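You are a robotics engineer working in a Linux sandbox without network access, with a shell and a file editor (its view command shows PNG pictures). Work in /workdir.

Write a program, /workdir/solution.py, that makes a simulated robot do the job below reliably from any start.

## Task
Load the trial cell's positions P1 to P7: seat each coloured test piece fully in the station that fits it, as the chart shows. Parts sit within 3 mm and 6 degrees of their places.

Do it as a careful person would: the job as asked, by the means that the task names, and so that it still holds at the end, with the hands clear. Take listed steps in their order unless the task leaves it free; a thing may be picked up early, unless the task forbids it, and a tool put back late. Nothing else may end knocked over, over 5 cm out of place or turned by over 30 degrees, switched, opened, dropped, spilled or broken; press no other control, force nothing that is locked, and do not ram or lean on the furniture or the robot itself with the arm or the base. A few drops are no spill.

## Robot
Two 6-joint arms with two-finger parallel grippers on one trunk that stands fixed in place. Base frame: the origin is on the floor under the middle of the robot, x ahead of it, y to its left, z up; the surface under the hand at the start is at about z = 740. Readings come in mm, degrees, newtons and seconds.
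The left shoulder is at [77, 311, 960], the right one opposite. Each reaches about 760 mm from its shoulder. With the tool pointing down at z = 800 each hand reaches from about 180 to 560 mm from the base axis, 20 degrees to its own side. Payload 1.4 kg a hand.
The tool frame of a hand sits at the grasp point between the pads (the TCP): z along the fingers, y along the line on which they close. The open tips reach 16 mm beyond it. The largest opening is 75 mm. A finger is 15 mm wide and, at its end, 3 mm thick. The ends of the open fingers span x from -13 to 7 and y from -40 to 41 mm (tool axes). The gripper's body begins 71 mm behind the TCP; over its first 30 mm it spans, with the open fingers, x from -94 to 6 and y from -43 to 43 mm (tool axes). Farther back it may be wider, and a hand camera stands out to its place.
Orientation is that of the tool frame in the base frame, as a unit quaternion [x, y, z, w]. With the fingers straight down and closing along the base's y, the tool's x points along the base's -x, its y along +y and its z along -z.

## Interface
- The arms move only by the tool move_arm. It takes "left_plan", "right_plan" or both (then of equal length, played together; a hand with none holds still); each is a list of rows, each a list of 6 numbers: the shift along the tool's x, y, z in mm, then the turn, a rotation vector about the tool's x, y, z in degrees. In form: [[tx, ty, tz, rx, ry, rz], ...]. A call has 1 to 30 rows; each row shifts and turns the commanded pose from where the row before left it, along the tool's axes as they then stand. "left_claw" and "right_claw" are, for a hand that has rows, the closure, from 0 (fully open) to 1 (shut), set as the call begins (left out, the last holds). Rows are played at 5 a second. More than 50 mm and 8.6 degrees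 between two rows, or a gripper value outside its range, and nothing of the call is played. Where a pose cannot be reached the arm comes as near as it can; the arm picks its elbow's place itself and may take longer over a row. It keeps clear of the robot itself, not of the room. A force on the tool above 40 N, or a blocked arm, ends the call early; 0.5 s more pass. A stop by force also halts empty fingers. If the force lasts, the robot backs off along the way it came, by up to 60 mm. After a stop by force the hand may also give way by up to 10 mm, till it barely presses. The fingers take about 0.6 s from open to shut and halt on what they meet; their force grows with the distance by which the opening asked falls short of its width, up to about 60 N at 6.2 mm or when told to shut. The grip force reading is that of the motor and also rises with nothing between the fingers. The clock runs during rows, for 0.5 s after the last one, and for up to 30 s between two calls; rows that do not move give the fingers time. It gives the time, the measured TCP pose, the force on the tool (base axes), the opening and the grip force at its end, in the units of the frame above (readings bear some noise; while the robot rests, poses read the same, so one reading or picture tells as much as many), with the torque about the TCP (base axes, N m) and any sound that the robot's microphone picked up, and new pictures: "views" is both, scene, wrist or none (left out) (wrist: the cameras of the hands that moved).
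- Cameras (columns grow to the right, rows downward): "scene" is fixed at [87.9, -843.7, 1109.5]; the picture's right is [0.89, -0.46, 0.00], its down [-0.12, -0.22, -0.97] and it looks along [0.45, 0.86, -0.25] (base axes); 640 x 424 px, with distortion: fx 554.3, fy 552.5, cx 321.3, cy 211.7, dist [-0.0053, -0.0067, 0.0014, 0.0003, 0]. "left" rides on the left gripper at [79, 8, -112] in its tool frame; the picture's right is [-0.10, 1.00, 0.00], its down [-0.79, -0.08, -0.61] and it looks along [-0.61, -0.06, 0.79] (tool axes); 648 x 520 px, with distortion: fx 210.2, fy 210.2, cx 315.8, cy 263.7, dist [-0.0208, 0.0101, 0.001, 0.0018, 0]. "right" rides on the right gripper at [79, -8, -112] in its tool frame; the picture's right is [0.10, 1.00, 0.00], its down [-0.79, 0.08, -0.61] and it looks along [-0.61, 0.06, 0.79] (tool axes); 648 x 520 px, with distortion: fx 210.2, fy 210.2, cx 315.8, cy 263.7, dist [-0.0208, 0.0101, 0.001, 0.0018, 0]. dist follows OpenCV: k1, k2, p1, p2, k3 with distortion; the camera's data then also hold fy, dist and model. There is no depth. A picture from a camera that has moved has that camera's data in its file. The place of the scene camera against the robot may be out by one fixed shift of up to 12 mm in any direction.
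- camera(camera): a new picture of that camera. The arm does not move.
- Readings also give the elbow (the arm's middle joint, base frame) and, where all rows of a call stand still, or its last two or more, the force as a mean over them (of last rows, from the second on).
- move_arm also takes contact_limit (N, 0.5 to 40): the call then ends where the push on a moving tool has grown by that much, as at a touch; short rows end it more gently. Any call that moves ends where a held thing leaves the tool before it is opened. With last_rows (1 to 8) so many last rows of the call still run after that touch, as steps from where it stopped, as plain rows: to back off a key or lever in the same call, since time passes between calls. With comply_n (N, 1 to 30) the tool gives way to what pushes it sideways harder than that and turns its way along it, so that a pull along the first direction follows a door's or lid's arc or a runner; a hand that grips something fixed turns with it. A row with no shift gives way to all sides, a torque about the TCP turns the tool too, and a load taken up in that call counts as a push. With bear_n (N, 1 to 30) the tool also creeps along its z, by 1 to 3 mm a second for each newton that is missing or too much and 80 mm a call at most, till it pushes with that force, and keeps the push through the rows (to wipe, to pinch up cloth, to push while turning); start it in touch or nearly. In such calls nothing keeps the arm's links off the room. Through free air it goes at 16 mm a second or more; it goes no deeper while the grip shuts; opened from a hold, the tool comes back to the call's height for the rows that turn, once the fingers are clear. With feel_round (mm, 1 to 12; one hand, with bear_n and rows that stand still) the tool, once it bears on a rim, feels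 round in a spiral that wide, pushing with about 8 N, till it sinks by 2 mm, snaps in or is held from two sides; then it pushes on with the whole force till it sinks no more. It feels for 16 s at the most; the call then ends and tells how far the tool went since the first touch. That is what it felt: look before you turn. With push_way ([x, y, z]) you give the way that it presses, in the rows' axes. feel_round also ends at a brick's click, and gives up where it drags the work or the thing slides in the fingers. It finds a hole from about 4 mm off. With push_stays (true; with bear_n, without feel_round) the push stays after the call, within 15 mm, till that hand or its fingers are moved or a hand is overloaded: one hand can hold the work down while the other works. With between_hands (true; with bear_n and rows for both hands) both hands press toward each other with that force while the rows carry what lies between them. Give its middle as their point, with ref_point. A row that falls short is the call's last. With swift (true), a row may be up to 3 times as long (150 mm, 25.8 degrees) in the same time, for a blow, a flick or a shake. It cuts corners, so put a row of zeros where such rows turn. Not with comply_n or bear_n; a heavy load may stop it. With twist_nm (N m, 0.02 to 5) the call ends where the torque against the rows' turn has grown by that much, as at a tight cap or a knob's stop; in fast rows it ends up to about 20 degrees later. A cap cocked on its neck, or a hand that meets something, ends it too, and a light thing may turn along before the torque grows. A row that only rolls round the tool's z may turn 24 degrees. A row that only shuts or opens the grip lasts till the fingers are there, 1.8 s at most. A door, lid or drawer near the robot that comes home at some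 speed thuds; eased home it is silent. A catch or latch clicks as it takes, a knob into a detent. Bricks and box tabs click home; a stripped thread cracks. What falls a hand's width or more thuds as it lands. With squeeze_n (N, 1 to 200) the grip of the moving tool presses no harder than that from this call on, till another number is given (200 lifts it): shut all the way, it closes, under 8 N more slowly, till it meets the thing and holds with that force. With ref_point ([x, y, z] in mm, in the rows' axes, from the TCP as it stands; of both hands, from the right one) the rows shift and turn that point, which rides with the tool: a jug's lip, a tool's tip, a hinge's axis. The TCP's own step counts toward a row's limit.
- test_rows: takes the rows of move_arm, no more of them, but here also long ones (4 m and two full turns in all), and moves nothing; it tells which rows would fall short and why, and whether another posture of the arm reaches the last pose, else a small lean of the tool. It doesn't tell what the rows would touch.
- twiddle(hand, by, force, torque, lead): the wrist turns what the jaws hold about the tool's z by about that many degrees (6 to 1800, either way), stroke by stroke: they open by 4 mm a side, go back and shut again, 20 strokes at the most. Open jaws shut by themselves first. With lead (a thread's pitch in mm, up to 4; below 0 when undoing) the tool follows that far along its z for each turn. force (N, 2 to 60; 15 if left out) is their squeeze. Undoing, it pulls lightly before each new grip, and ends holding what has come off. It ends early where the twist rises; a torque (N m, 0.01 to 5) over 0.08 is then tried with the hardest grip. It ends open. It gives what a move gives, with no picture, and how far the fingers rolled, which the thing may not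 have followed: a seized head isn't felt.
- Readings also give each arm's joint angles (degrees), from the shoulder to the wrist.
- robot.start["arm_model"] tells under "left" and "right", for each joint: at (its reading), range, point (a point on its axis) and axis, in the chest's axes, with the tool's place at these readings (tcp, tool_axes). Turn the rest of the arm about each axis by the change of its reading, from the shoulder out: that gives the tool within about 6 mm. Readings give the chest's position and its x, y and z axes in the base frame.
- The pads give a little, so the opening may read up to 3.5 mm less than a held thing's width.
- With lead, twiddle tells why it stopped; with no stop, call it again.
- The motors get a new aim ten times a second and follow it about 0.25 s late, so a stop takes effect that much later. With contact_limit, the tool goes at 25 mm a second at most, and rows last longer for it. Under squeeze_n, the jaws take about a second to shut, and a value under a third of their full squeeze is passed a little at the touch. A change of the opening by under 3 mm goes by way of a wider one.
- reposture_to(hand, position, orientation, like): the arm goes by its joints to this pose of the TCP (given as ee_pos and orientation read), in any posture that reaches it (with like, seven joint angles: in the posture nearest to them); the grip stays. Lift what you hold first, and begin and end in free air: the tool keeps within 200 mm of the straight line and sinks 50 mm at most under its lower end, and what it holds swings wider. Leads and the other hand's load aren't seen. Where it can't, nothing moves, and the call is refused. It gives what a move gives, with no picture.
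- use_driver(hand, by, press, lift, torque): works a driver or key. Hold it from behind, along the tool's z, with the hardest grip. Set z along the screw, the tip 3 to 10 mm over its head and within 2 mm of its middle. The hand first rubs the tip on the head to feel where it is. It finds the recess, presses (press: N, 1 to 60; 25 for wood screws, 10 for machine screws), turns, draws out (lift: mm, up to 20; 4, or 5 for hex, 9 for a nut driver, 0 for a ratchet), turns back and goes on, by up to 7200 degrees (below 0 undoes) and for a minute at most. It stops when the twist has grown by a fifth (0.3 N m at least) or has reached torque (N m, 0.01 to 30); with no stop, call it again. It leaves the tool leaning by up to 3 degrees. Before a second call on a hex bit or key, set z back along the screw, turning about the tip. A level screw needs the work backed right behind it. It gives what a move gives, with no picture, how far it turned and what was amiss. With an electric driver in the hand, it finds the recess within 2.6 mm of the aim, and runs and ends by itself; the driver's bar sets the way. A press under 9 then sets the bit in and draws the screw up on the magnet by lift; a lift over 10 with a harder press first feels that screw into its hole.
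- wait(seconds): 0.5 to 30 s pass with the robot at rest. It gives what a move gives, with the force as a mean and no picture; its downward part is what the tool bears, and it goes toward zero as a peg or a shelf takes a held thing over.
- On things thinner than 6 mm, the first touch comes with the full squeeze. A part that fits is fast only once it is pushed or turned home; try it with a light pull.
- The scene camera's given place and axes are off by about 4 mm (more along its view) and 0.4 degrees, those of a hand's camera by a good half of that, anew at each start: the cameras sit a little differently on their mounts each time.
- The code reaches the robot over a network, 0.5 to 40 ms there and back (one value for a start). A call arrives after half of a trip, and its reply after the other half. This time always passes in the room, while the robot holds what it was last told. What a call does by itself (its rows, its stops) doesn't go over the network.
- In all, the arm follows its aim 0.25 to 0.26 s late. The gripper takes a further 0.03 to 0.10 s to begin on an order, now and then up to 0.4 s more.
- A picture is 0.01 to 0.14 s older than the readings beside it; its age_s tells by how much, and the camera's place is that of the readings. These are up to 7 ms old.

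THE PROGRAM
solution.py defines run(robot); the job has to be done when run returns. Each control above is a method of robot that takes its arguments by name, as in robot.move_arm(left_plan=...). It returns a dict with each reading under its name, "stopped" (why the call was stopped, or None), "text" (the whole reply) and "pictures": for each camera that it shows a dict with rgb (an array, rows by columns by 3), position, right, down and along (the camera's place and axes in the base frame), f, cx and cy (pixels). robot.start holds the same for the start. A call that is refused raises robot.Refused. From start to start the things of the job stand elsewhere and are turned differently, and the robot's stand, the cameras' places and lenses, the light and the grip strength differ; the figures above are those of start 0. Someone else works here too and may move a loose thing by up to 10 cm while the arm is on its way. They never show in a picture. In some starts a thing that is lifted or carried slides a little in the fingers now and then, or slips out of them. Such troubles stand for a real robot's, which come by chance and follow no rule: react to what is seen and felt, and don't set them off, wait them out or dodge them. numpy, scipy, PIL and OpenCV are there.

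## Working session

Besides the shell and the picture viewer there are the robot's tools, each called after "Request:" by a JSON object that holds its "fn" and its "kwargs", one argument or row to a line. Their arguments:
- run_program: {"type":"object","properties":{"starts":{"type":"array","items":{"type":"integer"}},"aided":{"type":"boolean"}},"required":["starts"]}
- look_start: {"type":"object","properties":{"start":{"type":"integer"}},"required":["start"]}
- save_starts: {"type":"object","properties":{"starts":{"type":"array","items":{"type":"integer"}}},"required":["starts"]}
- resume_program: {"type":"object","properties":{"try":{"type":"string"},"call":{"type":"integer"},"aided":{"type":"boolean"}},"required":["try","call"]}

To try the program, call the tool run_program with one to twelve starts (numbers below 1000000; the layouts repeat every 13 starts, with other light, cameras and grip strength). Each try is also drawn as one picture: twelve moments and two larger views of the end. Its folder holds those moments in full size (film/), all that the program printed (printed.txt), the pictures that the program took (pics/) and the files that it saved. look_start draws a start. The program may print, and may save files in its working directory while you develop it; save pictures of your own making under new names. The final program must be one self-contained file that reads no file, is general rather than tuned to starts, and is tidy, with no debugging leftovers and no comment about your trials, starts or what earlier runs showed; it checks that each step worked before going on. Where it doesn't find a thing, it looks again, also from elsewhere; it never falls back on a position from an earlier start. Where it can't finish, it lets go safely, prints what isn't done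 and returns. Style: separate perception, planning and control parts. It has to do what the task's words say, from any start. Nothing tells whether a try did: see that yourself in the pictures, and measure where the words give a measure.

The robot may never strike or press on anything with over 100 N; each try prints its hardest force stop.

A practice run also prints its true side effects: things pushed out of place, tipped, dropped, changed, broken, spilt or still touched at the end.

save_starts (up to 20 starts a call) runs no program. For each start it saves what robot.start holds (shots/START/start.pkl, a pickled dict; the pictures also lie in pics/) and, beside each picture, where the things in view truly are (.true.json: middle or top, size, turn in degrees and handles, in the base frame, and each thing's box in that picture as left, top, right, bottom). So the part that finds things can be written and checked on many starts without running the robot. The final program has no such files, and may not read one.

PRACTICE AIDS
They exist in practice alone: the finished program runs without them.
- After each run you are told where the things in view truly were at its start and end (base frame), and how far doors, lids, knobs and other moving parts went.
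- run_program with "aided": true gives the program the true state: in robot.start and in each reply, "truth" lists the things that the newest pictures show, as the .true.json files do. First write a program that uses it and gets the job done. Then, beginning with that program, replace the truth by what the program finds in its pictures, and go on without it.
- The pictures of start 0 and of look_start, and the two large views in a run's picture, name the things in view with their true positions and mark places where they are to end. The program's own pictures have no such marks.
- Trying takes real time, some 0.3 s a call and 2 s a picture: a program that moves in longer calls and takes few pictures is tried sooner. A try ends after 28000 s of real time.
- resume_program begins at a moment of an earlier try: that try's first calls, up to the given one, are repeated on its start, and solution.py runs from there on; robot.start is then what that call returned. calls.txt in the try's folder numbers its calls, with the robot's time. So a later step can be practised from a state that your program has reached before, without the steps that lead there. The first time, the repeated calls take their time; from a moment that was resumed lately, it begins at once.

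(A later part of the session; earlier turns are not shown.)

```bash
cd /workdir && cat src/50_control.py src/55_hand.py src/60_job.py
```

```text
# ========================================================================================= control

STIFFNESS = np.array([1400., 1400., 1400., 700., 175., 175.])   # N mm per degree
FRICTION = np.array([.45, 1.47, .88, .93, .82, .78])  # how far a command must lead each joint to keep it going
SHAKE = np.array([1.22, 1.22, -1.25, 1.13, 1.22, 1.03])   # the lead that starts it, in parts of that
SHOULDER_ONLY, WRIST_ONLY = np.array([0, 1, 0, 0, 0, 0]), np.array([0, 0, 0, 1, 1, 1])
TAP_GAIN = np.array([1, 1, 1, .55, .4, .33])          # turn of a joint per degree by which a tap exceeds its friction
STILL = [0.] * 6


def resampled(path, costs, parts):
    """Points at these fractions of a path, measured by the costs of its steps."""
    way = np.r_[0, np.cumsum(costs + 1e-9)]
    return np.stack([np.interp(parts * way[-1], way, column) for column in path.T], -1)


def joints_in(reply, hand):
    """The joint angles that best fit both the rounded angles and the noisy pose of a reply."""
    tool = shift(*reply[f"{hand}_ee_pos"])
    tool[:3, :3] = Rotation.from_quat(reply[f"{hand}_orientation"]).as_matrix()
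    joints = np.delete(reply[f"{hand}_joint angles"], 2)
    miss, slopes = with_slopes(lambda trials: vector_of(inv(tool) @ tool_at(hand, trials)), joints)
    return joints - least_squares(slopes, miss, [.15] * 3 + [.07] * 3, [.03] * 6)


class Arm:
    """One soft arm, driven by its joint readings against the friction in its joints."""

    def __init__(self, robot, hand):
        self.robot, self.hand = robot, hand
        self.droop = np.array([0, .25, .3, 0, 0, 0])       # where the joints come to rest, from the command
        self.taps = np.tile([0, 0, 0, 1.3, 1.05, 1.], (2, 1))   # the least tap that turns each joint, either way
        self.weight, self.gripped = 0., None               # of the held piece, and the opening on it
        self.read(robot.start)
        self.anchor()

    @property
    def lag(self):
        return np.clip(self.joints - self.command, -2 * FRICTION, 2 * FRICTION)

    @property
    def has_lost(self):
        return self.gripped is not None and self.opening < self.gripped / 2

    def bend(self, joints, force):
        """How far the joints give under a force on the tool (N, base axes)."""
        slopes = with_slopes(lambda trials: tool_at(self.hand, trials)[..., :3, 3], joints)[1]
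        return np.degrees(force @ slopes) / STIFFNESS

    def friction(self, joints):
        """The joints' friction, which grows with the load on them."""
        loads = np.insert(np.ones(joints.shape[:-1] + (4,)), [1, 1], gravity_levers(self.hand, joints)[..., :2], axis=-1)
        return FRICTION * np.maximum(loads, .6) + .17 * np.abs(self.bend(joints, self.weight * UP))

    def rest_command(self, joints):
        """The command under which the joints stand at these angles with no help from friction."""
        return joints - self.droop - self.bend(joints, -self.weight * UP)

    # ---- talking to the robot

    def read(self, reply):
        self.joints, self.opening = joints_in(reply, self.hand), reply[f"{self.hand}_gripper_width"]
        self.reply = reply

    def anchor(self):
        """Sets the commanded pose, which the robot does not tell, to a known one."""
        turn = np.round(self.reply[f"{self.hand}_orientation"], 2)
        self.commanded, self.anchored = shift(*self.reply[f"{self.hand}_ee_pos"]), True
        self.commanded[:3, :3] = Rotation.from_quat(turn).as_matrix()
        self.command = joints_for(self.hand, self.commanded)
        self.read(self.robot.reposture_to(hand=self.hand, position=self.commanded[:3, 3].tolist(),
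                                          orientation=turn.tolist(), like=self.reply[f"{self.hand}_joint angles"]))

    def send(self, rows, **options):
        for first in range(0, len(rows), 30):
            self.read(self.robot.move_arm(**{f"{self.hand}_plan": rows[first:first + 30]}, **options))
            dbg("sent", self)
            if self.reply["stopped"]:
                self.command, self.commanded, self.anchored = self.joints, tool_at(self.hand, self.joints), False
                raise Mishap(f"the {self.hand} arm was stopped: {self.reply['stopped']}")
        if self.has_lost:
            raise Mishap(f"the {self.hand} hand has lost its piece")

    def play(self, commands):
        """Sends joint commands, one a row. The robot keeps two decimals of a row, so these are summed."""
        commands = np.clip(commands, JOINT_RANGE[0] - [0, 0, 4, 0, 0, 0], JOINT_RANGE[1])
        rows = []
        for aim in tool_at(self.hand, commands):
            start = self.commanded
            change = vector_of(inv(start) @ aim)
            count = int(max(norm(change[:3]) / 49, norm(change[3:]) / 8.4)) + 1
            for part in range(1, count + 1):
                rows.append(vector_of(inv(self.commanded) @ start @ pose_of(change * part / count)).round(2).tolist())
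                self.commanded = self.commanded @ pose_of(rows[-1])
        self.command = commands[-1]
        self.send(rows)

    # ---- moving against friction

    def follow(self, path, speed=1.):
        """Goes along a joint path, with the commands leading by what friction takes."""
        steps = np.diff(tool_at(self.hand, path)[:, :3, 3], axis=0)
        costs = np.maximum(norm(steps, axis=1) / 30, norm(np.diff(path, axis=0), axis=1) / 5.5) / speed
        count = int(costs.sum()) + 4
        pace = np.minimum(np.minimum(np.arange(count) + 1, np.arange(count)[::-1] + .5), 3)
        aims = resampled(path, costs, np.r_[0, np.cumsum(pace)] / pace.sum())
        ways = np.clip(np.diff(aims, axis=0) / (.03 * pace[:, None]), -1, 1)
        commands = self.rest_command(aims[1:]) + ways * self.friction(aims[1:])
        self.play(np.vstack([commands, commands[-1]]))
        dbg("follow", self, path, ways[-1])

    def shake(self, joints, strengths, force=0 * UP):
        """Stays at these joint angles, or presses from them, with a shake that frees the joints from friction."""
        beats = np.r_[strengths * (-1) ** (np.arange(len(strengths)) // 2), 0]
        self.play(self.rest_command(joints) + self.bend(joints, force) + beats[:, None] * SHAKE * self.friction(joints))
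        dbg("shake", self, joints, strengths, force)

    def settle(self, joints):
        """Comes to rest at these joint angles, in free air."""
        self.shake(joints, np.linspace(1.25, .55, 12))
        self.droop += .25 * np.clip(self.joints - joints, -.6, .6)

    def tap(self, change):
        """Turns the wrist joints a little by one short pulse, and learns how hard a pulse must be."""
        change = np.clip(change, -.6, .6) * WRIST_ONLY * (np.abs(change) > .05)
        way, before, rest = np.sign(change), self.joints, self.rest_command(self.joints)
        which = (way > 0).astype(int), np.arange(6)
        self.play(np.array([rest + way * self.taps[which] + change / TAP_GAIN, rest + change]))
        dbg("tap", self, change, self.taps[which], before)
        self.taps[which] += np.clip(.6 * way * (before + change - self.joints) / TAP_GAIN, -.4, .4)

    def swing(self, angle):
        """Turns the shoulder alone, slowly; friction holds the other joints as they are."""
        aims = self.joints + np.linspace(0, angle, int(abs(angle) / .35) + 3)[:, None] * SHOULDER_ONLY
        self.play(self.rest_command(aims) + np.sign(angle) * self.friction(aims) * SHOULDER_ONLY)
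        dbg("swing", self, angle, aims[0])

    def relax(self):
        """Stops pressing, without moving."""
        self.play(self.rest_command(self.joints[None]))

    def open(self, opening):
        self.weight, self.gripped = 0., None
        self.send([STILL], **{f"{self.hand}_claw": 1 - min(opening / FULL_OPENING, 1)})

    def grip(self):
        self.send([STILL], **{f"{self.hand}_claw": 1.})

    def picture(self):
        return self.robot.camera(camera=self.hand)["pictures"][self.hand]


class Hand:
    """An arm that works in the cell's frame, guided by its camera."""

    def __init__(self, arm, observer, planner):
        self.name, self.arm, self.observer, self.planner = arm.hand, arm, observer, planner
        self.calibration = observer.calibration
        self.trim = np.zeros(6)     # what the last picture showed the calibration to be off by, here
        self.piece = None           # the piece in the jaws
        self.grasp = None           # its pose in the tool when it was taken or last slid
        self.held = None            # and in the last picture
        self.jaws = FULL_OPENING    # the opening with which it was taken

    @property
    def tool(self):
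        return self.tool_for(self.arm.joints)

    def tool_for(self, joints):
        return self.calibration.tool(self.name, joints + self.trim, self.arm.lag)

    def readings_for(self, tool):
        joints = self.calibration.readings_for(self.name, tool) - self.trim
        if joint_room(joints).min() < -1:
            raise Mishap(f"the {self.name} hand cannot reach its aim")
        return joints

    def look(self, touching=False):
        """Takes a picture; measures in it where the hand is and how its piece sits in the jaws."""
        view = self.observer.hand_view(self.name, self.arm.picture(), self.piece, self.held, not touching)
        seen = joints_for(self.name, self.calibration.cell @ view.pose @ inv(self.observer.mounts[self.name]))
        known = self.arm.joints + self.calibration.joint_error(self.name, self.arm.joints, self.arm.lag)
        self.trim = np.nan_to_num(seen - known)
        if self.piece is not None:
            self.held, slid = self.observer.held_pose(view, self.name, self.piece, self.grasp)
            self.grasp = self.held if slid else self.grasp
        return view

    # ---- coarse moves

    def travel_to_joints(self, joints, margin=TRAVEL_CLEARANCE):
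        self.trim = np.zeros(6)
        if np.abs(joints - self.arm.joints).max() > 2:
            self.arm.follow(self.planner.route(self.name, self.arm.joints, joints, self.arm.opening, self.piece,
                                               self.held, margin))

    def travel(self, tool, margin=TRAVEL_CLEARANCE):
        self.travel_to_joints(self.calibration.readings_for(self.name, tool), margin)

    def park(self):
        self.travel_to_joints(PARKED)

    def stride(self, tool):
        """Goes straight to a pose, to a few millimetres."""
        self.arm.follow(self.readings_for(line_between(self.tool, tool)), .5)

    def withdraw(self, distance, upward=UP):
        """Draws the hand straight back, as far as the arm allows."""
        path = self.calibration.readings_for(self.name, line_between(self.tool, moved(self.tool, distance * upward)))
        path = path[:1 + np.cumprod(joint_room(path[1:]) > 0).sum()] - self.trim
        if len(path) > 1:
            self.arm.follow(path, .5)

    # ---- fine moves. The shoulder swings a spot on the tool along an arc, and taps on the wrist shift that arc.

    def miss(self, aim, spot, joints=None):
        """Shift and turn of the tool from its aim, at a spot and in its axes; the spot's z is the way up."""
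        return vector_of(inv(spot) @ self.tool_for(self.arm.joints if joints is None else joints) @ inv(aim) @ spot)

    def arc(self, aim, spot):
        """The change of shoulder and wrist that leads to the aim, and how far the shoulder alone would miss it."""
        miss, slopes = with_slopes(partial(self.miss, aim, spot), self.arm.joints)
        joints = self.arm.joints - SHOULDER_ONLY * miss[Z] / slopes[Z, 1]
        miss, slopes = with_slopes(partial(self.miss, aim, spot), joints)
        change = least_squares(slopes, -miss, (.2, .2, .2, 2, 2, 2), (0, 30, 0, 3, 3, .7))
        return joints + change - self.arm.joints, miss - slopes[:, 1] * miss[Z] / slopes[Z, 1]

    def tap_in(self, aim, spot, slack):
        for _ in range(10):
            change, miss = self.arc(aim, spot)
            if norm(miss[:2]) < slack:
                return
            self.arm.tap(change)

    def nudge(self, aim, across, along):
        """Corrects the hand's place in free air till it is this near to its aim, across and along the way up."""
        spot, extra = shift(*aim[:3, 3]), 0.
        for _ in range(4):
            self.tap_in(aim, spot, across)
            if abs(self.miss(aim, spot)[Z]) < along:
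                return
            angle = self.arc(aim, spot)[0][1]
            extra = extra * (extra * angle > 0) + min(.15 * np.sign(angle), 0)
            self.arm.swing(angle + extra)
            extra += .2 * np.sign(angle)

    # ---- picking

    def sight(self, piece):
        """Looks at the piece that the hand is about to take; its pose."""
        last, sighting = self.observer.places[piece], self.observer.track(self.look(), piece)
        if sighting is None:
            raise Mishap(f"the {piece.name} is no longer where it was")
        sighting.pose = piece.like(sighting.pose, last)
        self.observer.note(piece, sighting)
        if norm(sighting.pose[:3, 3] - last[:3, 3]) > 12 or norm(vector_of(inv(last) @ sighting.pose)[3:]) > 15:
            raise Mishap(f"the {piece.name} has moved")
        return sighting.pose

    def reach(self, piece, plan):
        """Comes down round a piece from the hover over it; returns the piece's pose in the tool."""
        pose = self.observer.places[piece]
        relative, upward = inv(pose) @ plan.tool, way_out(plan.tool, plan.upward)
        top = (carry(pose, piece.shape.corners) - plan.tool[:3, 3]) @ upward
        for height, across, along in ((top.max() + FINGER_TIP + 8, 2., 6.), (0, 1., 2.2)):
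            self.stride(moved(pose @ relative, (height + 2) * upward))
            for _ in range(3):
                self.nudge(moved(pose @ relative, height * upward), across, along)
                pose = self.sight(piece)
                aim = moved(pose @ relative, height * upward)
                miss = self.miss(aim, shift(*aim[:3, 3]))
                dbg("pick", piece, height, miss)
                if norm(miss[:2]) < across + along / 2 + .5 and abs(miss[Z]) < along + .8:
                    break
        return inv(self.tool) @ pose

    def pick(self, piece, plan):
        before = self.reach(piece, plan)
        self.jaws = plan.pinch.opening
        self.arm.grip()
        dbg("gripped", self, piece, plan, before)
        if not .6 * plan.pinch.width < self.arm.opening < plan.pinch.width + 6:
            raise Mishap(f"the jaws did not close on the {piece.name}")
        self.piece, self.arm.gripped, self.arm.weight = piece, self.arm.opening, piece.weight
        self.grasp = self.held = squared_up(piece, before, plan.pinch)
        self.observer.forget(piece)
        self.withdraw(HOVER, plan.upward)
        self.look()

    # ---- placing

    def come_over(self, goal, height, upward):
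        """Carries the piece over its goal; returns the like pose that suits the way it is held."""
        for _ in range(3):
            pose = self.planner.plan_placing(self.name, self.piece, self.held, self.jaws, goal)
            if pose is None:
                raise Mishap(f"the {self.piece.name} cannot be placed as it is held")
            planned = self.held
            self.travel(moved(pose, height * upward) @ inv(planned))
            self.look()
            slide = vector_of(self.held @ inv(planned))
            if norm(slide[:3]) < 3 and norm(slide[3:]) < 4:
                break
        return pose

    def line_up(self, pose, spot, slack):
        """Holds the piece a little over a pose, on the arc along which the shoulder will bring it there."""
        for _ in range(3):
            aim = pose @ inv(self.held)
            joints = self.readings_for(aim)
            slopes = with_slopes(partial(self.miss, aim, spot), joints)[1]
            joints = joints + SHOULDER_ONLY * MOUTH_GAP / slopes[Z, 1]
            if norm(self.tool_for(joints)[:3, 3] - self.tool[:3, 3]) > 8:
                self.stride(self.tool_for(joints))
            self.arm.settle(joints)
            for _ in range(4):
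                self.look()
                aim = pose @ inv(self.held)
                miss, gap = self.arc(aim, spot)[1], self.miss(aim, spot)[Z]
                dbg("line_up", self, np.r_[miss[:2], gap, miss[3:]])
                if norm(miss[:2]) > 6 or norm(miss[3:]) > 2 + slack or not 3 < gap < 3 * MOUTH_GAP:
                    break
                if norm(miss[:2]) < slack + .4:
                    return
                self.tap_in(aim, spot, slack)

    def lower(self, pose, spot):
        """Swings the piece down to a pose, or till it touches."""
        aim = pose @ inv(self.held)
        for beyond in (3, 5):
            if self.miss(aim, spot)[Z] > 1.5:
                miss, slopes = with_slopes(partial(self.miss, aim, spot), self.arm.joints)
                self.arm.swing(-(miss[Z] + beyond) / slopes[Z, 1])
        dbg("lowered", self, self.miss(aim, spot))

    def press(self, pose, spot, force):
        """Pushes the piece toward a pose, shaking it; returns how far over that it ends."""
        aim, upward = pose @ inv(self.held), spot[:3, Z]
        height = max(self.miss(aim, spot)[Z] - 4, 0)
        self.arm.shake(self.readings_for(moved(aim, height * upward)), np.r_[.5, .5, np.full(8, 1.)],
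                       -force * self.calibration.cell[:3, :3] @ upward)
        dbg("pressed", self, self.miss(aim, spot))
        return self.miss(aim, spot)[Z]

    def let_go(self, upward):
        self.observer.places[self.piece] = self.tool @ self.held
        self.arm.weight = 0.
        self.arm.relax()
        self.arm.open(self.jaws)
        self.piece = self.grasp = self.held = None
        self.withdraw(HOVER, way_out(self.tool, upward))

    def put_down(self, goal):
        """Stands the held piece on the table."""
        pose = self.come_over(goal, HOVER, UP)
        spot = shift(*pose[:2, 3], floor_under(*pose[:2, 3]))
        self.line_up(pose, spot, 2.)
        self.lower(pose, spot)
        self.press(pose, spot, 1.5)
        self.let_go(UP)

    def insert(self):
        """Puts the held piece into its station, pushes it home and lets go."""
        piece = self.piece
        seat = self.come_over(None, piece.stroke + 30, piece.axis)
        foot = piece.seat @ shift(z=piece.shape.corners[:, Z].min())
        depth = (piece.stroke - 1) * piece.axis
        sight = way_across((self.tool @ self.observer.mounts[self.name])[:3, 3] - foot[:3, 3], piece.axis)
        for along, across in ((0, 0), (0, 0), (1.8, 0), (-1.8, 0), (0, 1.5), (0, -1.5), (3.4, 0), (-3.4, 0)):
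            offset = along * sight + across * np.cross(piece.axis, sight)
            self.line_up(moved(seat, depth + offset), moved(foot, depth + offset), .45)
            self.lower(moved(seat, depth + offset), moved(foot, depth + offset))
            height = np.inf
            for force in (2, 3, 4, 6, 8):
                before, height = height, self.press(moved(seat, offset), moved(foot, offset), force)
                if height < .7 or (before - height < .5 and not 2.5 < height < piece.stroke - 4):
                    break
            self.look(touching=True)
            dbg("inside", self, self.miss(seat @ inv(self.held), foot))
            if self.miss(seat @ inv(self.held), foot)[Z] < piece.stroke / 2:
                return self.let_go(piece.axis)
            self.withdraw(piece.stroke + MOUTH_GAP - height, piece.axis)
        raise Mishap(f"the {piece.name} does not go into its station")

    def back_off(self):
        """After a mishap: draws the hand into free air, with its piece if it still has it."""
        if self.piece is not None and self.arm.has_lost:
            self.observer.hints[self.piece] = (self.tool @ self.held)[:3, 3]
            self.piece = self.grasp = self.held = self.arm.gripped = None
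            self.arm.weight = 0.
        elif self.piece is None and self.arm.opening < self.jaws - 5:
            self.arm.open(self.jaws)
        if self.tool[Z, 3] < 170:
            self.withdraw(HOVER, way_out(self.tool, UP) if self.piece is None else UP)
        if not self.arm.anchored:
            self.arm.anchor()


# ============================================================================================= job

SEATED = 2.2    # height over its seat up to which a piece counts as home


class Job:
    def __init__(self, robot):
        self.robot = robot
        arms = {hand: Arm(robot, hand) for hand in SIDES}
        self.observer = Observer(robot.start, arms)
        self.places = self.observer.places
        self.planner = Planner(self.observer.calibration, self.places)
        self.hands = {hand: Hand(arm, self.observer, self.planner) for hand, arm in arms.items()}

    def seated(self, piece):
        return piece in self.places and piece.in_station(self.places[piece]) and piece.off_seat(self.places[piece])[Z] < SEATED

    @property
    def loose(self):
        return [piece for piece in PIECES if not self.seated(piece)]

    def use(self, name):
        """Hands the work to one arm; the other one goes out of its way."""
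        self.hands[other_hand(name)].park()
        return self.hands[name]

    def scene_view(self):
        return self.observer.scene_view(self.robot.camera(camera="scene")["pictures"]["scene"])

    def look_at(self, name, target, distance, turn=0., lean=20.):
        """A view of a point from one hand, or None if the arm cannot get one."""
        tool = self.planner.viewpoint(name, target, distance, turn, lean)
        if tool is None:
            return None
        hand = self.use(name)
        hand.travel(tool, 50.)
        hand.arm.open(FULL_OPENING)
        return hand.look()

    def look_near(self, target, distance, turn=0.):
        """A view of a point from the nearest hand that can get one, or None."""
        views = (self.look_at(name, target, distance, turn) for name in self.planner.nearest_first(target))
        return next(filter(None, views), None)

    def survey(self):
        """Finds the cell, calibrates each arm on it and notes where the pieces stand."""
        pictures = self.robot.start["pictures"]
        self.observer.guess_cell([self.observer.view(name, picture) for name, picture in pictures.items()])
        for name in SIDES:
            self.observer.hand_view(name, pictures[name])
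        for name, side in SIDES.items():
            for target, turn, lean in (((110, 0, 0), 0, 35), ((-40, 150 * side, 0), 50 * side, 10),
                                       ((30, 330 * side, 0), -40 * side, 25)):
                view = self.look_at(name, target, 220, turn, lean)
                if view and self.observer.knows(name):
                    self.observer.take_note(view, PIECES, anywhere=True)
        self.planner.hands = [name for name in SIDES if self.observer.knows(name)]
        dbg("surveyed", self)

    def views_for(self, piece):
        """Views in which a lost piece may show: where it was last, then the whole table."""
        hint = self.observer.hints.get(piece)
        places = [] if hint is None else [((*hint[:2], 0), 120, turn) for turn in (0, 45, -45)]
        places += [((x, y, 0), 200, 0) for y in (0, 250, -250, 480, -480) for x in (30, -180)]
        for count, (target, distance, turn) in enumerate(places):
            view = self.look_near(target, distance, turn)
            if view:
                yield view
            if count == 0:
                yield self.scene_view()

    def search(self, piece):
        for view in self.views_for(piece):
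            if not self.observer.check_station(view, piece):
                self.observer.take_note(view, [piece], anywhere=True)
            if piece in self.places:
                return
        raise Mishap(f"the {piece.name} is nowhere to be seen")

    def neighbours(self, piece):
        """The other loose pieces near a piece, the nearest first."""
        gaps = {other: norm(self.places[other][:3, 3] - self.places[piece][:3, 3])
                for other in self.loose if other in self.places and other is not piece}
        return [other for other in sorted(gaps, key=gaps.get) if gaps[other] < 200]

    def scout(self, piece):
        """Takes a closer look at the pieces round a piece, if any was seen only from afar."""
        sightings = self.observer.sightings
        for other in self.neighbours(piece):
            if other in sightings and sightings[other].grain > 1.35:
                view = self.look_near(self.places[other][:3, 3], 110)
                if view:
                    self.observer.take_note(view, [piece, *self.neighbours(piece)])

    def approach(self, piece, planning):
        """Brings a hand over a piece, wherever that has got to meanwhile; returns the plan for it."""
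        plan = planning(piece)
        for _ in range(6):
            if plan is None:
                raise Mishap(f"no grip reaches the {piece.name}")
            dbg("plan", self, piece, plan)
            hand, planned = self.use(plan.hand), self.places[piece]
            hand.travel(moved(plan.tool, HOVER * way_out(plan.tool, plan.upward)))
            hand.arm.open(plan.pinch.opening)
            view = hand.look()
            self.observer.take_note(view, self.neighbours(piece))
            sighting = self.observer.spot(view, piece) or self.observer.track(view, piece)
            if sighting is None:
                self.observer.forget(piece)
                raise Mishap(f"the {piece.name} is not where it was")
            self.observer.note(piece, sighting)
            change = sighting.pose @ inv(piece.like(planned, sighting.pose))
            adapted = change @ plan.tool
            if norm(adapted[:3, 3] - plan.tool[:3, 3]) < 10 and norm(vector_of(change)[3:]) < 8:
                plan.tool = adapted
                if self.planner.still_good(plan, piece):
                    return plan
            plan = planning(piece)
        raise Mishap(f"the {piece.name} does not stay put")

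    def transfer(self, piece, planning):
        """One pick and place, with a look at where the piece has ended."""
        plan = self.approach(piece, planning)
        hand = self.hands[plan.hand]
        hand.pick(piece, plan)
        if plan.goal is None:
            hand.insert()
            self.observer.forget(piece)
            self.observer.check_station(hand.look(), piece)
        else:
            hand.put_down(plan.goal)
            self.observer.take_note(hand.look(), [piece])

    def recover(self):
        """Gets both hands free; a piece that is still held is set down on the table."""
        for hand in self.hands.values():
            for _ in range(4):
                try:
                    hand.back_off()
                    if hand.piece is not None:
                        hand.put_down(self.planner.plan_rest(hand.name, hand.piece, hand.held, hand.jaws))
                    break
                except (Mishap, self.robot.Refused) as mishap:
                    dbg("MISHAP in recovery", mishap)
                    print(mishap)

    def load(self, piece):
        for _ in range(6):
            try:
                if piece not in self.places:
                    self.search(piece)
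                if self.seated(piece):
                    return
                self.scout(piece)
                blocker = self.planner.blocker_of(piece, self.planner.plan_transfer(piece), self.neighbours(piece))
                if blocker:
                    dbg("NOTE blocker", blocker.name)
                    self.transfer(blocker, self.planner.plan_shift)
                else:
                    self.transfer(piece, self.planner.plan_transfer)
            except (Mishap, self.robot.Refused) as mishap:
                dbg("MISHAP", mishap)
                print(mishap)
                self.recover()

    def inspect(self):
        """Looks over the loaded stations once more, and forgets the pieces that are not seen in them."""
        doubtful = [piece for piece in PIECES if self.seated(piece)]
        for piece in doubtful[1::3]:
            view = self.look_near(piece.seat[:3, 3], 130) if piece in doubtful else None
            if view:
                doubtful = [other for other in doubtful if view.grain(other.seat) > 1.4
                            or not self.observer.check_station(view, other)]
        for piece in doubtful:
            self.observer.forget(piece)

    def run(self):
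        self.survey()
        for piece in PIECES:
            self.load(piece)
        self.inspect()
        for piece in self.loose:
            self.load(piece)
        for hand in self.hands.values():
            hand.park()
        print("Not seated:", [piece.name for piece in self.loose])


def run(robot):
    dbg("start", robot)
    Job(robot).run()
```

```bash
cd /workdir && cat src/35_observer.py src/40_planning.py
```

```text
def solids_of(places, without=None):
    return [solid.placed(pose) for piece, pose in places.items() if piece is not without
            for solid in piece.shape.solids]


def squared_up(piece, held, pinch):
    """The pose in the tool that a piece takes when the jaws close on it with this pinch."""
    lines = held[:3, :3] @ piece.symmetries[:, :3, :3] @ spin(Z, pinch.heading)[:3, X]
    line = lines[lines[:, Y].argmax()]
    axis = np.cross(line, EYE[:3, Y])
    turned = pose_of(np.r_[0, 0, 0, unit(axis) * np.degrees(np.arcsin(norm(axis)))]) @ held
    return moved(turned, [0, -turned[Y, 3], 0])


class Grasp:
    """The pose of a held piece in the tool, with its covariance about the piece's middle."""

    SLIDE = spread(3, .4, 3, .4, 2.5, .4)

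    def __init__(self, pose):
        self.pose, self.covariance = pose, spread(1, .3, 1, .3, .6, .3)

    def update(self, seen, noise):
        """Takes in a measured change; one that is too large for chance means that the piece has slid."""
        slid = seen @ np.linalg.solve(self.covariance + noise, seen) > 16
        covariance = self.covariance + self.SLIDE * (2 if slid else .002)
        gain, middle = covariance @ inv(covariance + noise), shift(*self.pose[:3, 3])
        self.pose = middle @ pose_of(gain @ seen) @ inv(middle) @ self.pose
        self.covariance = covariance - gain @ covariance
        return slid


class Observer:
    """Keeps what the cameras have told: the calibration and the places of the pieces."""

    def __init__(self, start, arms):
        self.arms, self.places, self.sightings = arms, {}, {}
        self.hints = {}     # where each piece was when it was lost from sight
        self.whites = {name: white_of(picture) for name, picture in start["pictures"].items()}
        self.mounts = {hand: find_mount(View(start["pictures"][hand], self.whites[hand]),
                                        tool_at(hand, arm.joints), arm.opening) for hand, arm in arms.items()}
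        self.calibration = Calibration()
        self.scene_pose = None

    def view(self, camera, picture):
        """A view whose pose is still the one that the robot gave, in the base frame."""
        view = View(picture, self.whites[camera])
        solids = list(STAND)
        for hand, arm in self.arms.items():
            links = arm_solids(hand, arm.joints + self.calibration.joint_error(hand, arm.joints))
            solids += links[:1] if hand == camera else links
        if camera in self.arms:
            arm, mount = self.arms[camera], self.mounts[camera]
            view.pose = self.calibration.cell @ self.calibration.tool(camera, arm.joints, arm.lag) @ mount
            view.robot = [solid.placed(inv(mount)) for solid in hand_solids(arm.opening)]
        view.robot += [solid.placed(inv(view.pose)) for solid in solids]
        return view

    def guess_cell(self, views):
        """Starts the calibration from the blue plate that these base-frame views show."""
        level = shift(400, 0, PLATE_ABOVE_FLOOR)
        for view in views:
            view.pose = inv(level) @ view.pose
        self.calibration.restart(level @ plate_guesses(views, 700, np.arange(-90, 91, 3), 1)[0])

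    def scene_view(self, picture):
        view = self.view("scene", picture)
        view.pose = inv(self.calibration.cell) @ view.pose
        if self.scene_pose is None:
            quality, pose = search_cell(view, 40, np.arange(-4, 5, 2))
            self.scene_pose = pose if quality > CELL_QUALITY else None
        if self.scene_pose is not None:
            view.pose = self.scene_pose
        return view

    def hand_view(self, hand, picture, piece=None, held=None, learn=True):
        """A view from a hand, which may hold a piece, fitted to the cell where enough of that shows."""
        arm, mount, view = self.arms[hand], self.mounts[hand], self.view(hand, picture)
        expected, covariance = self.calibration.camera(hand, arm.joints, arm.lag, mount)
        view.pose, start = expected, None
        blockers = [solid.placed(inv(expected)) for solid in solids_of(self.places, piece)]
        if piece is not None:
            blockers += [solid.placed(inv(mount) @ held) for solid in piece.shape.solids]
        doubt = np.sqrt(np.diag(covariance)[3:].max())
        if doubt > 1:
            quality, pose = search_cell(view, 120, np.arange(-15, 16, 3))
            start = vector_of(inv(pose) @ expected) if quality > CELL_QUALITY else None
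        for looseness, reaches in ((1, (5, 3, 2, 2)), (25, (14, 10, 7, 5, 3, 2, 2))):
            fit = fit_edges(view, CELL, EYE, inv(expected), looseness * covariance, reaches, blockers, start=start)
            wanted = CELL_QUALITY + .12 * ramp(fit.count, 1200, 400) * (looseness > 1)
            view.registered = fit.quality > wanted and fit.count > (200 if doubt > 1 else 80)
            if view.registered or fit.count < 200:
                break
        dbg("view", self, hand, view, fit, expected, picture)
        if view.registered:
            view.pose = expected @ inv(fit.change)
            if learn:
                self.calibration.add(hand, arm.joints, arm.lag, mount, view.pose, fit.information)
        return view

    def knows(self, hand):
        return bool(self.calibration.sightings[hand])

    def spot(self, view, piece, anywhere=False):
        """Looks for a loose piece near its last place, or anywhere; returns the sighting."""
        last = self.places.get(piece)
        near = None if anywhere or last is None else last[:3, 3]
        sighting = find_piece(view, piece, solids_of(self.places, piece), near)
        dbg("spot", view, piece, sighting)
        return sighting if sighting and sighting.score > (.78 if piece.hue is None else .66) else None

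    def track(self, view, piece):
        """A close sighting of a piece that should still be where it was last seen, or None."""
        pose, fit = refine_piece(view, piece, self.places[piece], spread(3, 3, .7, .3, .3, 3), (7, 5, 3, 2, 2),
                                 solids_of(self.places, piece), view.tint(piece))
        tracked = Sighting(pose, fit.quality * (fit.count > 25), view.grain(pose))
        dbg("track", view, piece, tracked)
        if tracked.score > HELD_QUALITY:
            return tracked
        return self.spot(view, piece) or (tracked if tracked.score > PIECE_QUALITY + .05 else None)

    def take_note(self, view, pieces, anywhere=False):
        """Updates the places of these loose pieces from a view, where it is the better witness."""
        for piece in pieces:
            new, old = self.spot(view, piece, anywhere), self.sightings.get(piece)
            if new is None:
                continue
            elsewhere = old is not None and norm(new.pose[:3, 3] - old.pose[:3, 3]) > 40
            if old is None or new.worth > old.worth or (elsewhere and not anywhere and new.score > .85):
                self.note(piece, new)

    def note(self, piece, sighting):
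        self.places[piece], self.sightings[piece] = sighting.pose, sighting

    def forget(self, piece):
        if piece in self.places:
            self.hints[piece] = self.places.pop(piece)[:3, 3]
        self.sightings.pop(piece, None)

    def refine_grasp(self, view, hand, piece, grasp):
        """Brings what is known of a held piece's pose in the tool up to date with a picture."""
        mount, tint, middle = self.mounts[hand], view.tint(piece), shift(*grasp.pose[:3, 3])
        near = [solid.placed(inv(view.pose)) for solid in (*CELL.solids, *solids_of(self.places, piece))]

        def fit_from(start, reaches):
            return fit_edges(view, piece.shape, inv(mount) @ middle, inv(middle) @ grasp.pose, Grasp.SLIDE, reaches,
                             near, tint, start)

        fit = fit_from(None, (5, 3, 2, 2))
        if fit.quality < HELD_QUALITY:
            fits = [fit_from((x, 0, z, 0, 0, 0), (5, 4, 3, 2, 2)) for x in (-5, 0, 5) for z in (-4, 0, 5, 11)]
            other = max(fits, key=lambda fit: fit.quality - .004 * norm(vector_of(fit.change)))
            fit = other if other.quality > fit.quality + .06 else fit
        slid = None
        if fit.quality > PIECE_QUALITY and fit.count > 25:
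            sight = np.r_[unit(middle[:3, 3] - mount[:3, 3]), 0, 0, 0]
            noise = 3 * inv(fit.information + inv(Grasp.SLIDE)) + .7 * np.outer(sight, sight)
            noise += spread(.2, .2, .2, .5, 2, .5)
            slid = grasp.update(vector_of(fit.change), noise)
        dbg("held", self, view, hand, piece, grasp, fit, slid)

    def check_station(self, view, piece):
        """Looks whether a piece stands in its station, at whatever depth, and notes it if so."""
        others, tint = solids_of(self.places, piece), view.tint(piece)
        freedom = spread(.3, .3, .3, 1, 1, 1)
        freedom[:3, :3] += 25 * np.outer(piece.axis, piece.axis)
        fits = [refine_piece(view, piece, piece.seat @ shift(z=height), freedom, (5, 4, 3, 2, 2), others, tint)
                for height in np.arange(0, piece.stroke + 3, 5)]
        pose, fit = max(fits, key=lambda found: found[1].quality * (found[1].count > 25))
        dbg("station", view, piece, pose, fit)
        there = view.registered and fit.quality > HELD_QUALITY - .1 and fit.count > 25 and piece.in_station(pose)
        if there:
            self.note(piece, Sighting(pose, fit.quality, view.grain(pose)))
        return there


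# ======================================================================================== planning

HOVER = 55.             # height over a grasp from which a hand comes down
OVER_STATION = 30.      # gap over a station's mouth to which a piece is carried
EASY_ELBOW = 48.        # a straighter elbow leaves the arm stiff and clumsy along its length
MOUTH_GAP = 11.         # gap over a station's mouth at which a piece is lined up
LEAST_CLEARANCE, TRAVEL_CLEARANCE = 2.5, 25.
LEAST_BITE = 8.
REGRIP_COST, ROLL_COST = 4., 5.
TOOL_DOWN = spin(Y, 180)
PARKED_ARMS = {hand: arm_solids(hand, PARKED) for hand in SIDES}


class Mishap(Exception):
    """A step cannot be done or did not go as planned; the job looks again and goes on from what it finds."""


@dataclass
class Grips:
    """Ways to hold a piece: tool poses in the piece's frame, with their pinches and costs."""
    poses: np.ndarray
    pinches: np.ndarray
    costs: np.ndarray


def bite(pinch, tool):
    """How far a pad reaches over the face on which it bears; the tool is given in the pinch's frame."""
    across, along = np.meshgrid(*[np.linspace(-size / 2, size / 2, 17) for size in pinch.face])
    x, _, z = carry(inv(tool), np.c_[across.ravel(), 0 * across.ravel(), along.ravel()]).T
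    return np.max((FINGER_TIP - z) * (-8 < x) * (x < 3))


def grips_of(piece):
    grips = []
    for pinch, height, lean, short in product(piece.pinches, piece.grip_heights, range(-65, 71, 5), (0, 4, 8)):
        tool = shift(z=height) @ spin(Y, -lean) @ TOOL_DOWN @ shift(2, 0, -short)
        depth = bite(pinch, tool)
        if depth > LEAST_BITE:
            cost = pinch.cost + ((lean - 10) / 32) ** 2 + (max(18 - depth, 0) / 5) ** 2 + short / 16
            grips.append((spin(Z, pinch.heading - 90) @ tool, pinch, cost))
    return Grips(*(np.array(column) for column in zip(*grips)))


def way_out(tool, upward):
    """The direction nearest to `upward` in which open jaws slide off a piece without touching it."""
    return way_across(upward, tool[..., :3, Y])


def clearance_cost(clearance):
    return np.where(clearance < LEAST_CLEARANCE, np.inf, (np.maximum(14 - clearance, 0) / 6) ** 2)


class Site:
    """What it costs one hand to hold a piece at one pose, for each grip.

    The costs begin as lower bounds; `check` makes one of them exact. The jaws may meet a piece on
    the table a little askew, as they straighten it when they close."""

    def __init__(self, planner, hand, piece, pose, grips, taking):
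        self.planner, self.hand, self.piece, self.grips = planner, hand, piece, grips
        self.openings = np.array([pinch.opening if taking else pinch.release for pinch in grips.pinches])
        stationed = piece.in_station(pose)
        self.upward = piece.axis if stationed else UP
        self.rise = piece.stroke + OVER_STATION if stationed else HOVER
        rocks = np.array([0, -6, 6, -12, 12] if taking and not stationed else [0])
        square = pose @ piece.symmetries @ grips.poses[:, None]
        self.options = np.concatenate([square @ spin(X, rock) for rock in rocks], 1)
        self.floor = np.full(self.options.shape[:2], -np.inf)
        for opening in np.unique(self.openings):
            chosen = (self.openings == opening)[:, None] & (self.options[..., Z, Z] < -.25)
            skin = hand_points(hand, opening)
            rows = self.options[chosen][:, Z]
            heights = rows[:, :3] @ skin[ConvexHull(skin).vertices].T + rows[:, 3:]
            self.floor[chosen] = heights.min(1) - floor_under(*pose[:2, 3])
        possible = self.floor >= LEAST_CLEARANCE
        rolled = np.abs(piece.symmetries[:, Z, Z]) < .9
        self.askew = (np.abs(rocks)[:, None] / 1.5 + ROLL_COST * rolled).ravel()
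        self.posture = np.full(self.floor.shape, np.inf)
        self.posture[possible] = planner.posture_cost(hand, self.options[possible])
        self.bounds = self.posture + self.askew + clearance_cost(self.floor)
        self.costs = self.bounds.min(1)
        self.tools = {}

    def check(self, grip):
        if grip in self.tools:
            return
        order = np.argsort(self.bounds[grip])[:12]
        order = order[np.isfinite(self.bounds[grip, order])]
        tools = self.options[grip, order]
        lines = moved(tools, np.linspace(0, self.rise, 5)[:, None, None] * way_out(tools, self.upward))
        room = self.planner.clearance(self.hand, lines, self.openings[grip], self.piece)
        posture = np.maximum(self.posture[grip, order], self.planner.posture_cost(self.hand, lines[-1]))
        costs = posture + self.askew[order] + clearance_cost(np.minimum(room.min(0), self.floor[grip, order]))
        costs += self.planner.sight_cost(self.hand, tools, self.piece)
        self.costs[grip], self.tools[grip] = costs.min(), tools[costs.argmin()]


def cheapest_grip(*sites):
    """The grip that costs least at all these sites together: (cost, grip)."""
    while True:
        totals = sites[0].grips.costs + sum(site.costs for site in sites)
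        grip = int(totals.argmin())
        if np.isinf(totals[grip]) or all(grip in site.tools for site in sites):
            return totals[grip], grip
        for site in sites:
            if np.isfinite(sum(other.costs[grip] for other in sites)):
                site.check(grip)


@dataclass
class Transfer:
    """One pick and place: to the piece's station, or to a pose on the table if a goal is given."""
    hand: str
    pinch: Pinch
    tool: np.ndarray    # the tool's pose as it takes the piece
    upward: np.ndarray  # the direction in which the piece is lifted
    goal: np.ndarray | None
    cost: float


def transfer_between(source, target, goal, further=0.):
    cost, grip = cheapest_grip(source, target)
    if np.isinf(cost):
        return None
    return Transfer(source.hand, source.grips.pinches[grip], source.tools[grip], source.upward, goal, cost + further)


class Planner:
    """Chooses grips, viewpoints and paths from what is known of the cell, the pieces and the arms."""

    def __init__(self, calibration, places):
        self.calibration, self.places = calibration, places
        self.hands = list(SIDES)
        self.grips = {piece: grips_of(piece) for piece in PIECES}

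    # ---- costs

    def posture_cost(self, hand, tools):
        joints = self.calibration.readings_for(hand, tools)
        room = joint_room(joints)
        twisted = np.nan_to_num(((joints[..., 4] - 90) / 70) ** 2 + (joints[..., 5] / 150) ** 2)
        stretched = np.nan_to_num(np.maximum(EASY_ELBOW - joints[..., 2], 0) / 6) ** 2
        return np.where((room < 5) | (stretched > 8), np.inf, (np.maximum(22 - room, 0) / 12) ** 2 + twisted + stretched)

    def obstacles(self, hand, without):
        """Solids to keep off, each with an extra margin."""
        to_cell = inv(self.calibration.cell)
        robot = [(solid.placed(to_cell), 6) for solid in (*STAND, *PARKED_ARMS[other_hand(hand)])]
        loose = [(solid, 3) for solid in solids_of(self.places, without)]
        return [(solid, 0) for solid in FIXED_OBSTACLES] + robot + loose

    def clearance(self, hand, tools, opening, piece=None, held=None, enough=14.):
        """The least distance of the hand and wrist from everything but the piece, which they may hold."""
        skin = hand_points(hand, opening)
        if held is not None:
            skin = np.vstack([skin, carry(held, piece.shape.samples[0][::6])])
        joints = np.nan_to_num(joints_for(hand, self.calibration.cell @ tools))
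        _, bend, wrist, _ = (inv(self.calibration.cell) @ frame for frame in arm_frames(hand, joints))
        motors = np.array([[0., 0., 0.], [0., 0., 65.], [50., 0., 0.]])
        points = np.concatenate([carry(tools, skin), carry(wrist, motors), bend[..., None, :3, 3]], -2)
        return self.room(hand, points, np.r_[np.where(skin[:, Z] < -45, 3, 0), 40, 38, 34, 45], piece, enough)

    def sight_cost(self, hand, tools, piece):
        """The cost of things that stand between the hand's camera and the piece."""
        points = sight_line(hand)
        return 4 * ramp(self.room(hand, carry(tools, points), np.zeros(len(points)), piece, 10.), 10, -5)

    def room(self, hand, points, radii, piece, enough):
        """The least distance of each set of balls from everything but the piece."""
        gaps = np.minimum(points[..., Z] - TABLE_LEVEL - radii, enough)
        low, high = points - (radii + enough + 6)[:, None], points + (radii + enough + 6)[:, None]
        lowest, highest = low.reshape(-1, 3).min(0), high.reshape(-1, 3).max(0)
        for solid, margin in self.obstacles(hand, piece):
            if (lowest < solid.high).all() and (highest > solid.low).all():
                near = np.nonzero((low < solid.high).all(-1) & (high > solid.low).all(-1))
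                gaps[near] = np.minimum(gaps[near], solid.distance(points[near]) - radii[near[-1]] - margin)
        return gaps.min(-1)

    # ---- picking and placing

    def pick_site(self, hand, piece):
        return Site(self, hand, piece, self.places[piece], self.grips[piece], taking=True)

    def place_site(self, hand, piece, goal):
        return Site(self, hand, piece, goal, self.grips[piece], taking=False)

    def free_spots(self, piece, hands, count):
        """Free places on the table that these hands reach with ease, the handiest first."""
        spots = np.stack(np.meshgrid(np.arange(-260., 110, 40), np.arange(-520., 521, 40)), -1).reshape(-1, 2)
        points = at_height(spots, TABLE_LEVEL + 5)
        gaps = np.min([solid.distance(points) for solid in (PLATE, *solids_of(self.places, piece))], 0)
        in_base = carry(self.calibration.cell, points)
        under_stand = STAND[0].distance(at_height(in_base[:, :2], STAND[0].middle[Z]))
        costs = sum(((norm((in_base - shoulder_of(hand))[:, :2], axis=1) - 400) / 100) ** 2 for hand in hands)
        costs = costs + 4 * ramp(gaps, 130, 60) + norm(spots - piece.seat[:2, 3], axis=1) / 300
        costs[(gaps < 60) | (under_stand < 110)] = np.inf
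        return [spots[k] for k in np.argsort(costs)[:count] if np.isfinite(costs[k])]

    def table_poses(self, piece, hands, rests):
        for spot in self.free_spots(piece, hands, 5):
            for rest in rests:
                for yaw in piece.yaws[::2] if rest[Z, Z] > .9 else range(0, 180, 30):
                    yield resting(piece, spin(Z, yaw) @ rest, *spot)

    def plan_transfer(self, piece, hands=None):
        """The next pick and place that brings a loose piece toward its station, or None."""
        hands = hands or self.hands
        sources = {hand: self.pick_site(hand, piece) for hand in hands}
        stations = {hand: self.place_site(hand, piece, piece.seat) for hand in self.hands}
        plans = [transfer_between(sources[hand], stations[hand], None) for hand in hands]

        def least_cost():
            return min((plan.cost for plan in plans if plan), default=np.inf)

        relays = [(cheapest_grip(sources[first])[0] + cheapest_grip(stations[second])[0], first, second)
                  for first in hands for second in self.hands]
        for bound, first, second in sorted(relays):
            for goal in self.table_poses(piece, (first, second), piece.rests[:1]):
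                if bound + REGRIP_COST + 2 >= least_cost():
                    break
                regrip = Site(self, second, piece, goal, self.grips[piece], taking=True)
                further = cheapest_grip(regrip, stations[second])[0] + REGRIP_COST
                if further < least_cost():
                    plans.append(transfer_between(sources[first], self.place_site(first, piece, goal), goal, further))
        return min(filter(None, plans), key=lambda plan: plan.cost, default=None) or self.plan_shift(piece, hands)

    def plan_shift(self, piece, hands=None):
        """A pick and place that brings a piece to any handy spot of the table, or None."""
        sources = [self.pick_site(hand, piece) for hand in hands or self.hands]
        sources = sorted((site for site in sources if np.isfinite(cheapest_grip(site)[0])), key=cheapest_grip)
        for rests in (piece.rests[:1], piece.rests[1:]):
            for source in sources:
                for goal in self.table_poses(piece, (source.hand,), rests):
                    plan = transfer_between(source, self.place_site(source.hand, piece, goal), goal)
                    if plan:
                        return plan
        return None

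    def blocker_of(self, piece, plan, neighbours):
        """A loose neighbour that is worth moving out of the way of a poor or missing plan, or None."""
        cost = np.inf if plan is None else plan.cost
        for other in neighbours if cost > 3 * REGRIP_COST else ():
            place = self.places.pop(other)
            better = self.plan_transfer(piece)
            self.places[other] = place
            if better and better.cost + 2 * REGRIP_COST < cost and self.plan_shift(other):
                return other
        return None

    def still_good(self, plan, piece):
        """Whether a planned grasp is still within reach and clear of everything."""
        line = moved(plan.tool, np.linspace(0, HOVER, 5)[:, None] * way_out(plan.tool, plan.upward))
        return (joint_room(self.calibration.readings_for(plan.hand, line)).min() > 4
                and self.clearance(plan.hand, line, plan.pinch.opening, piece).min() > LEAST_CLEARANCE - .5)

    def plan_placing(self, hand, piece, held, pinch, goal):
        """Of the poses that are as good as the goal, the best for the piece as it is really held."""
        site = Site(self, hand, piece, goal, Grips(inv(held)[None], np.array([pinch]), np.zeros(1)), taking=False)
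        cost, grip = cheapest_grip(site)
        return site.tools[grip] @ held if np.isfinite(cost) else None

    def plan_rest(self, hand, piece, held, pinch):
        """A pose on the table in which a held piece can be set down."""
        poses = (self.plan_placing(hand, piece, held, pinch, goal) for rest in piece.rests
                 for goal in self.table_poses(piece, (hand,), [rest]))
        pose = next((pose for pose in poses if pose is not None), None)
        if pose is None:
            raise Mishap(f"there is no place to set the {piece.name} down")
        return pose

    # ---- looking

    def nearest_first(self, target):
        """The hands, by their distance from a point of the cell."""
        point = carry(self.calibration.cell, np.array([target], float))[0]
        return sorted(self.hands, key=lambda hand: norm(point - shoulder_of(hand)))

    def viewpoint(self, hand, target, distance, turn=0., lean=20.):
        """A free tool pose that points at the target from about this distance, or None."""
        x, y = (carry(self.calibration.cell, np.array([target], float))[0] - shoulder_of(hand))[:2]
        heading = np.degrees(np.arctan2(y, x)) - vector_of(self.calibration.cell)[5]
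        turns, leans, extras = (axis.ravel() for axis in np.meshgrid(
            np.arange(-75, 76, 15), np.arange(-30, 71, 10), np.array([0, 40, 80, 140, 220])))
        tools = shift(*target) @ spin(Z, heading + turns) @ spin(Y, -leans) @ TOOL_DOWN @ shift(z=-distance - extras)
        costs = self.posture_cost(hand, tools) + ((turns - turn) / 25) ** 2 + ((leans - lean) / 25) ** 2 + extras / 50
        for batch in np.array_split(np.argsort(costs)[:120], 8):
            room = self.clearance(hand, tools[batch], FULL_OPENING, enough=60)
            good = batch[np.isfinite(costs[batch]) & (room > min(50, distance / 3))]
            if len(good):
                return tools[good[0]]
        return None

    # ---- paths

    def exits(self, hand, joints):
        """Paths that lead straight up from a posture, from none to a long one."""
        tool = self.calibration.tool(hand, joints)
        paths = [joints[None]]
        for height in (25, 50, 80, 120, 170):
            path = self.calibration.readings_for(hand, line_between(tool, moved(tool, UP * height), 15.))
            if joint_room(path).min() < min(3, joint_room(joints) - 1):
                break
            paths.append(path)
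        return paths

    def route(self, hand, start, end, opening, piece=None, held=None, margin=TRAVEL_CLEARANCE):
        """A joint path between two postures: straight up, across in free air, and straight down."""
        def clearance(path):
            return self.clearance(hand, self.calibration.tool(hand, path), opening, piece if held is not None else None,
                                  held, margin)

        def usable(paths):
            rooms = clearance(np.array([path[-1] for path in paths]))
            return [path for path, room in zip(paths, rooms) if room >= min(margin, rooms.max())]

        ups, downs = usable(self.exits(hand, start)), usable(self.exits(hand, end))
        choices = sorted((len(up) + len(down) + 8 * tuck, i, j, tuck) for i, up in enumerate(ups)
                         for j, down in enumerate(downs) for tuck in (0, .3, .6, 1))
        best, best_room = None, -np.inf
        for _, i, j, tuck in choices:
            a, b = ups[i][-1], downs[j][-1]
            bend = tuck * (PARKED - (a + b) / 2) * [0, 1, 1, 1, 1, 0]
            parts = np.linspace(0, 1, int((np.abs(b - a) + 2 * np.abs(bend)).max() / 3) + 2)[:, None]
            across = a + parts * (b - a) + 4 * parts * (1 - parts) * bend
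            rooms = clearance(across)
            if rooms.min() > best_room:
                best, best_room = np.vstack([ups[i][:-1], across, downs[j][-2::-1]]), rooms.min()
            if rooms.min() >= min(margin, rooms[0], rooms[-1]) - .1:
                break
        return best
```

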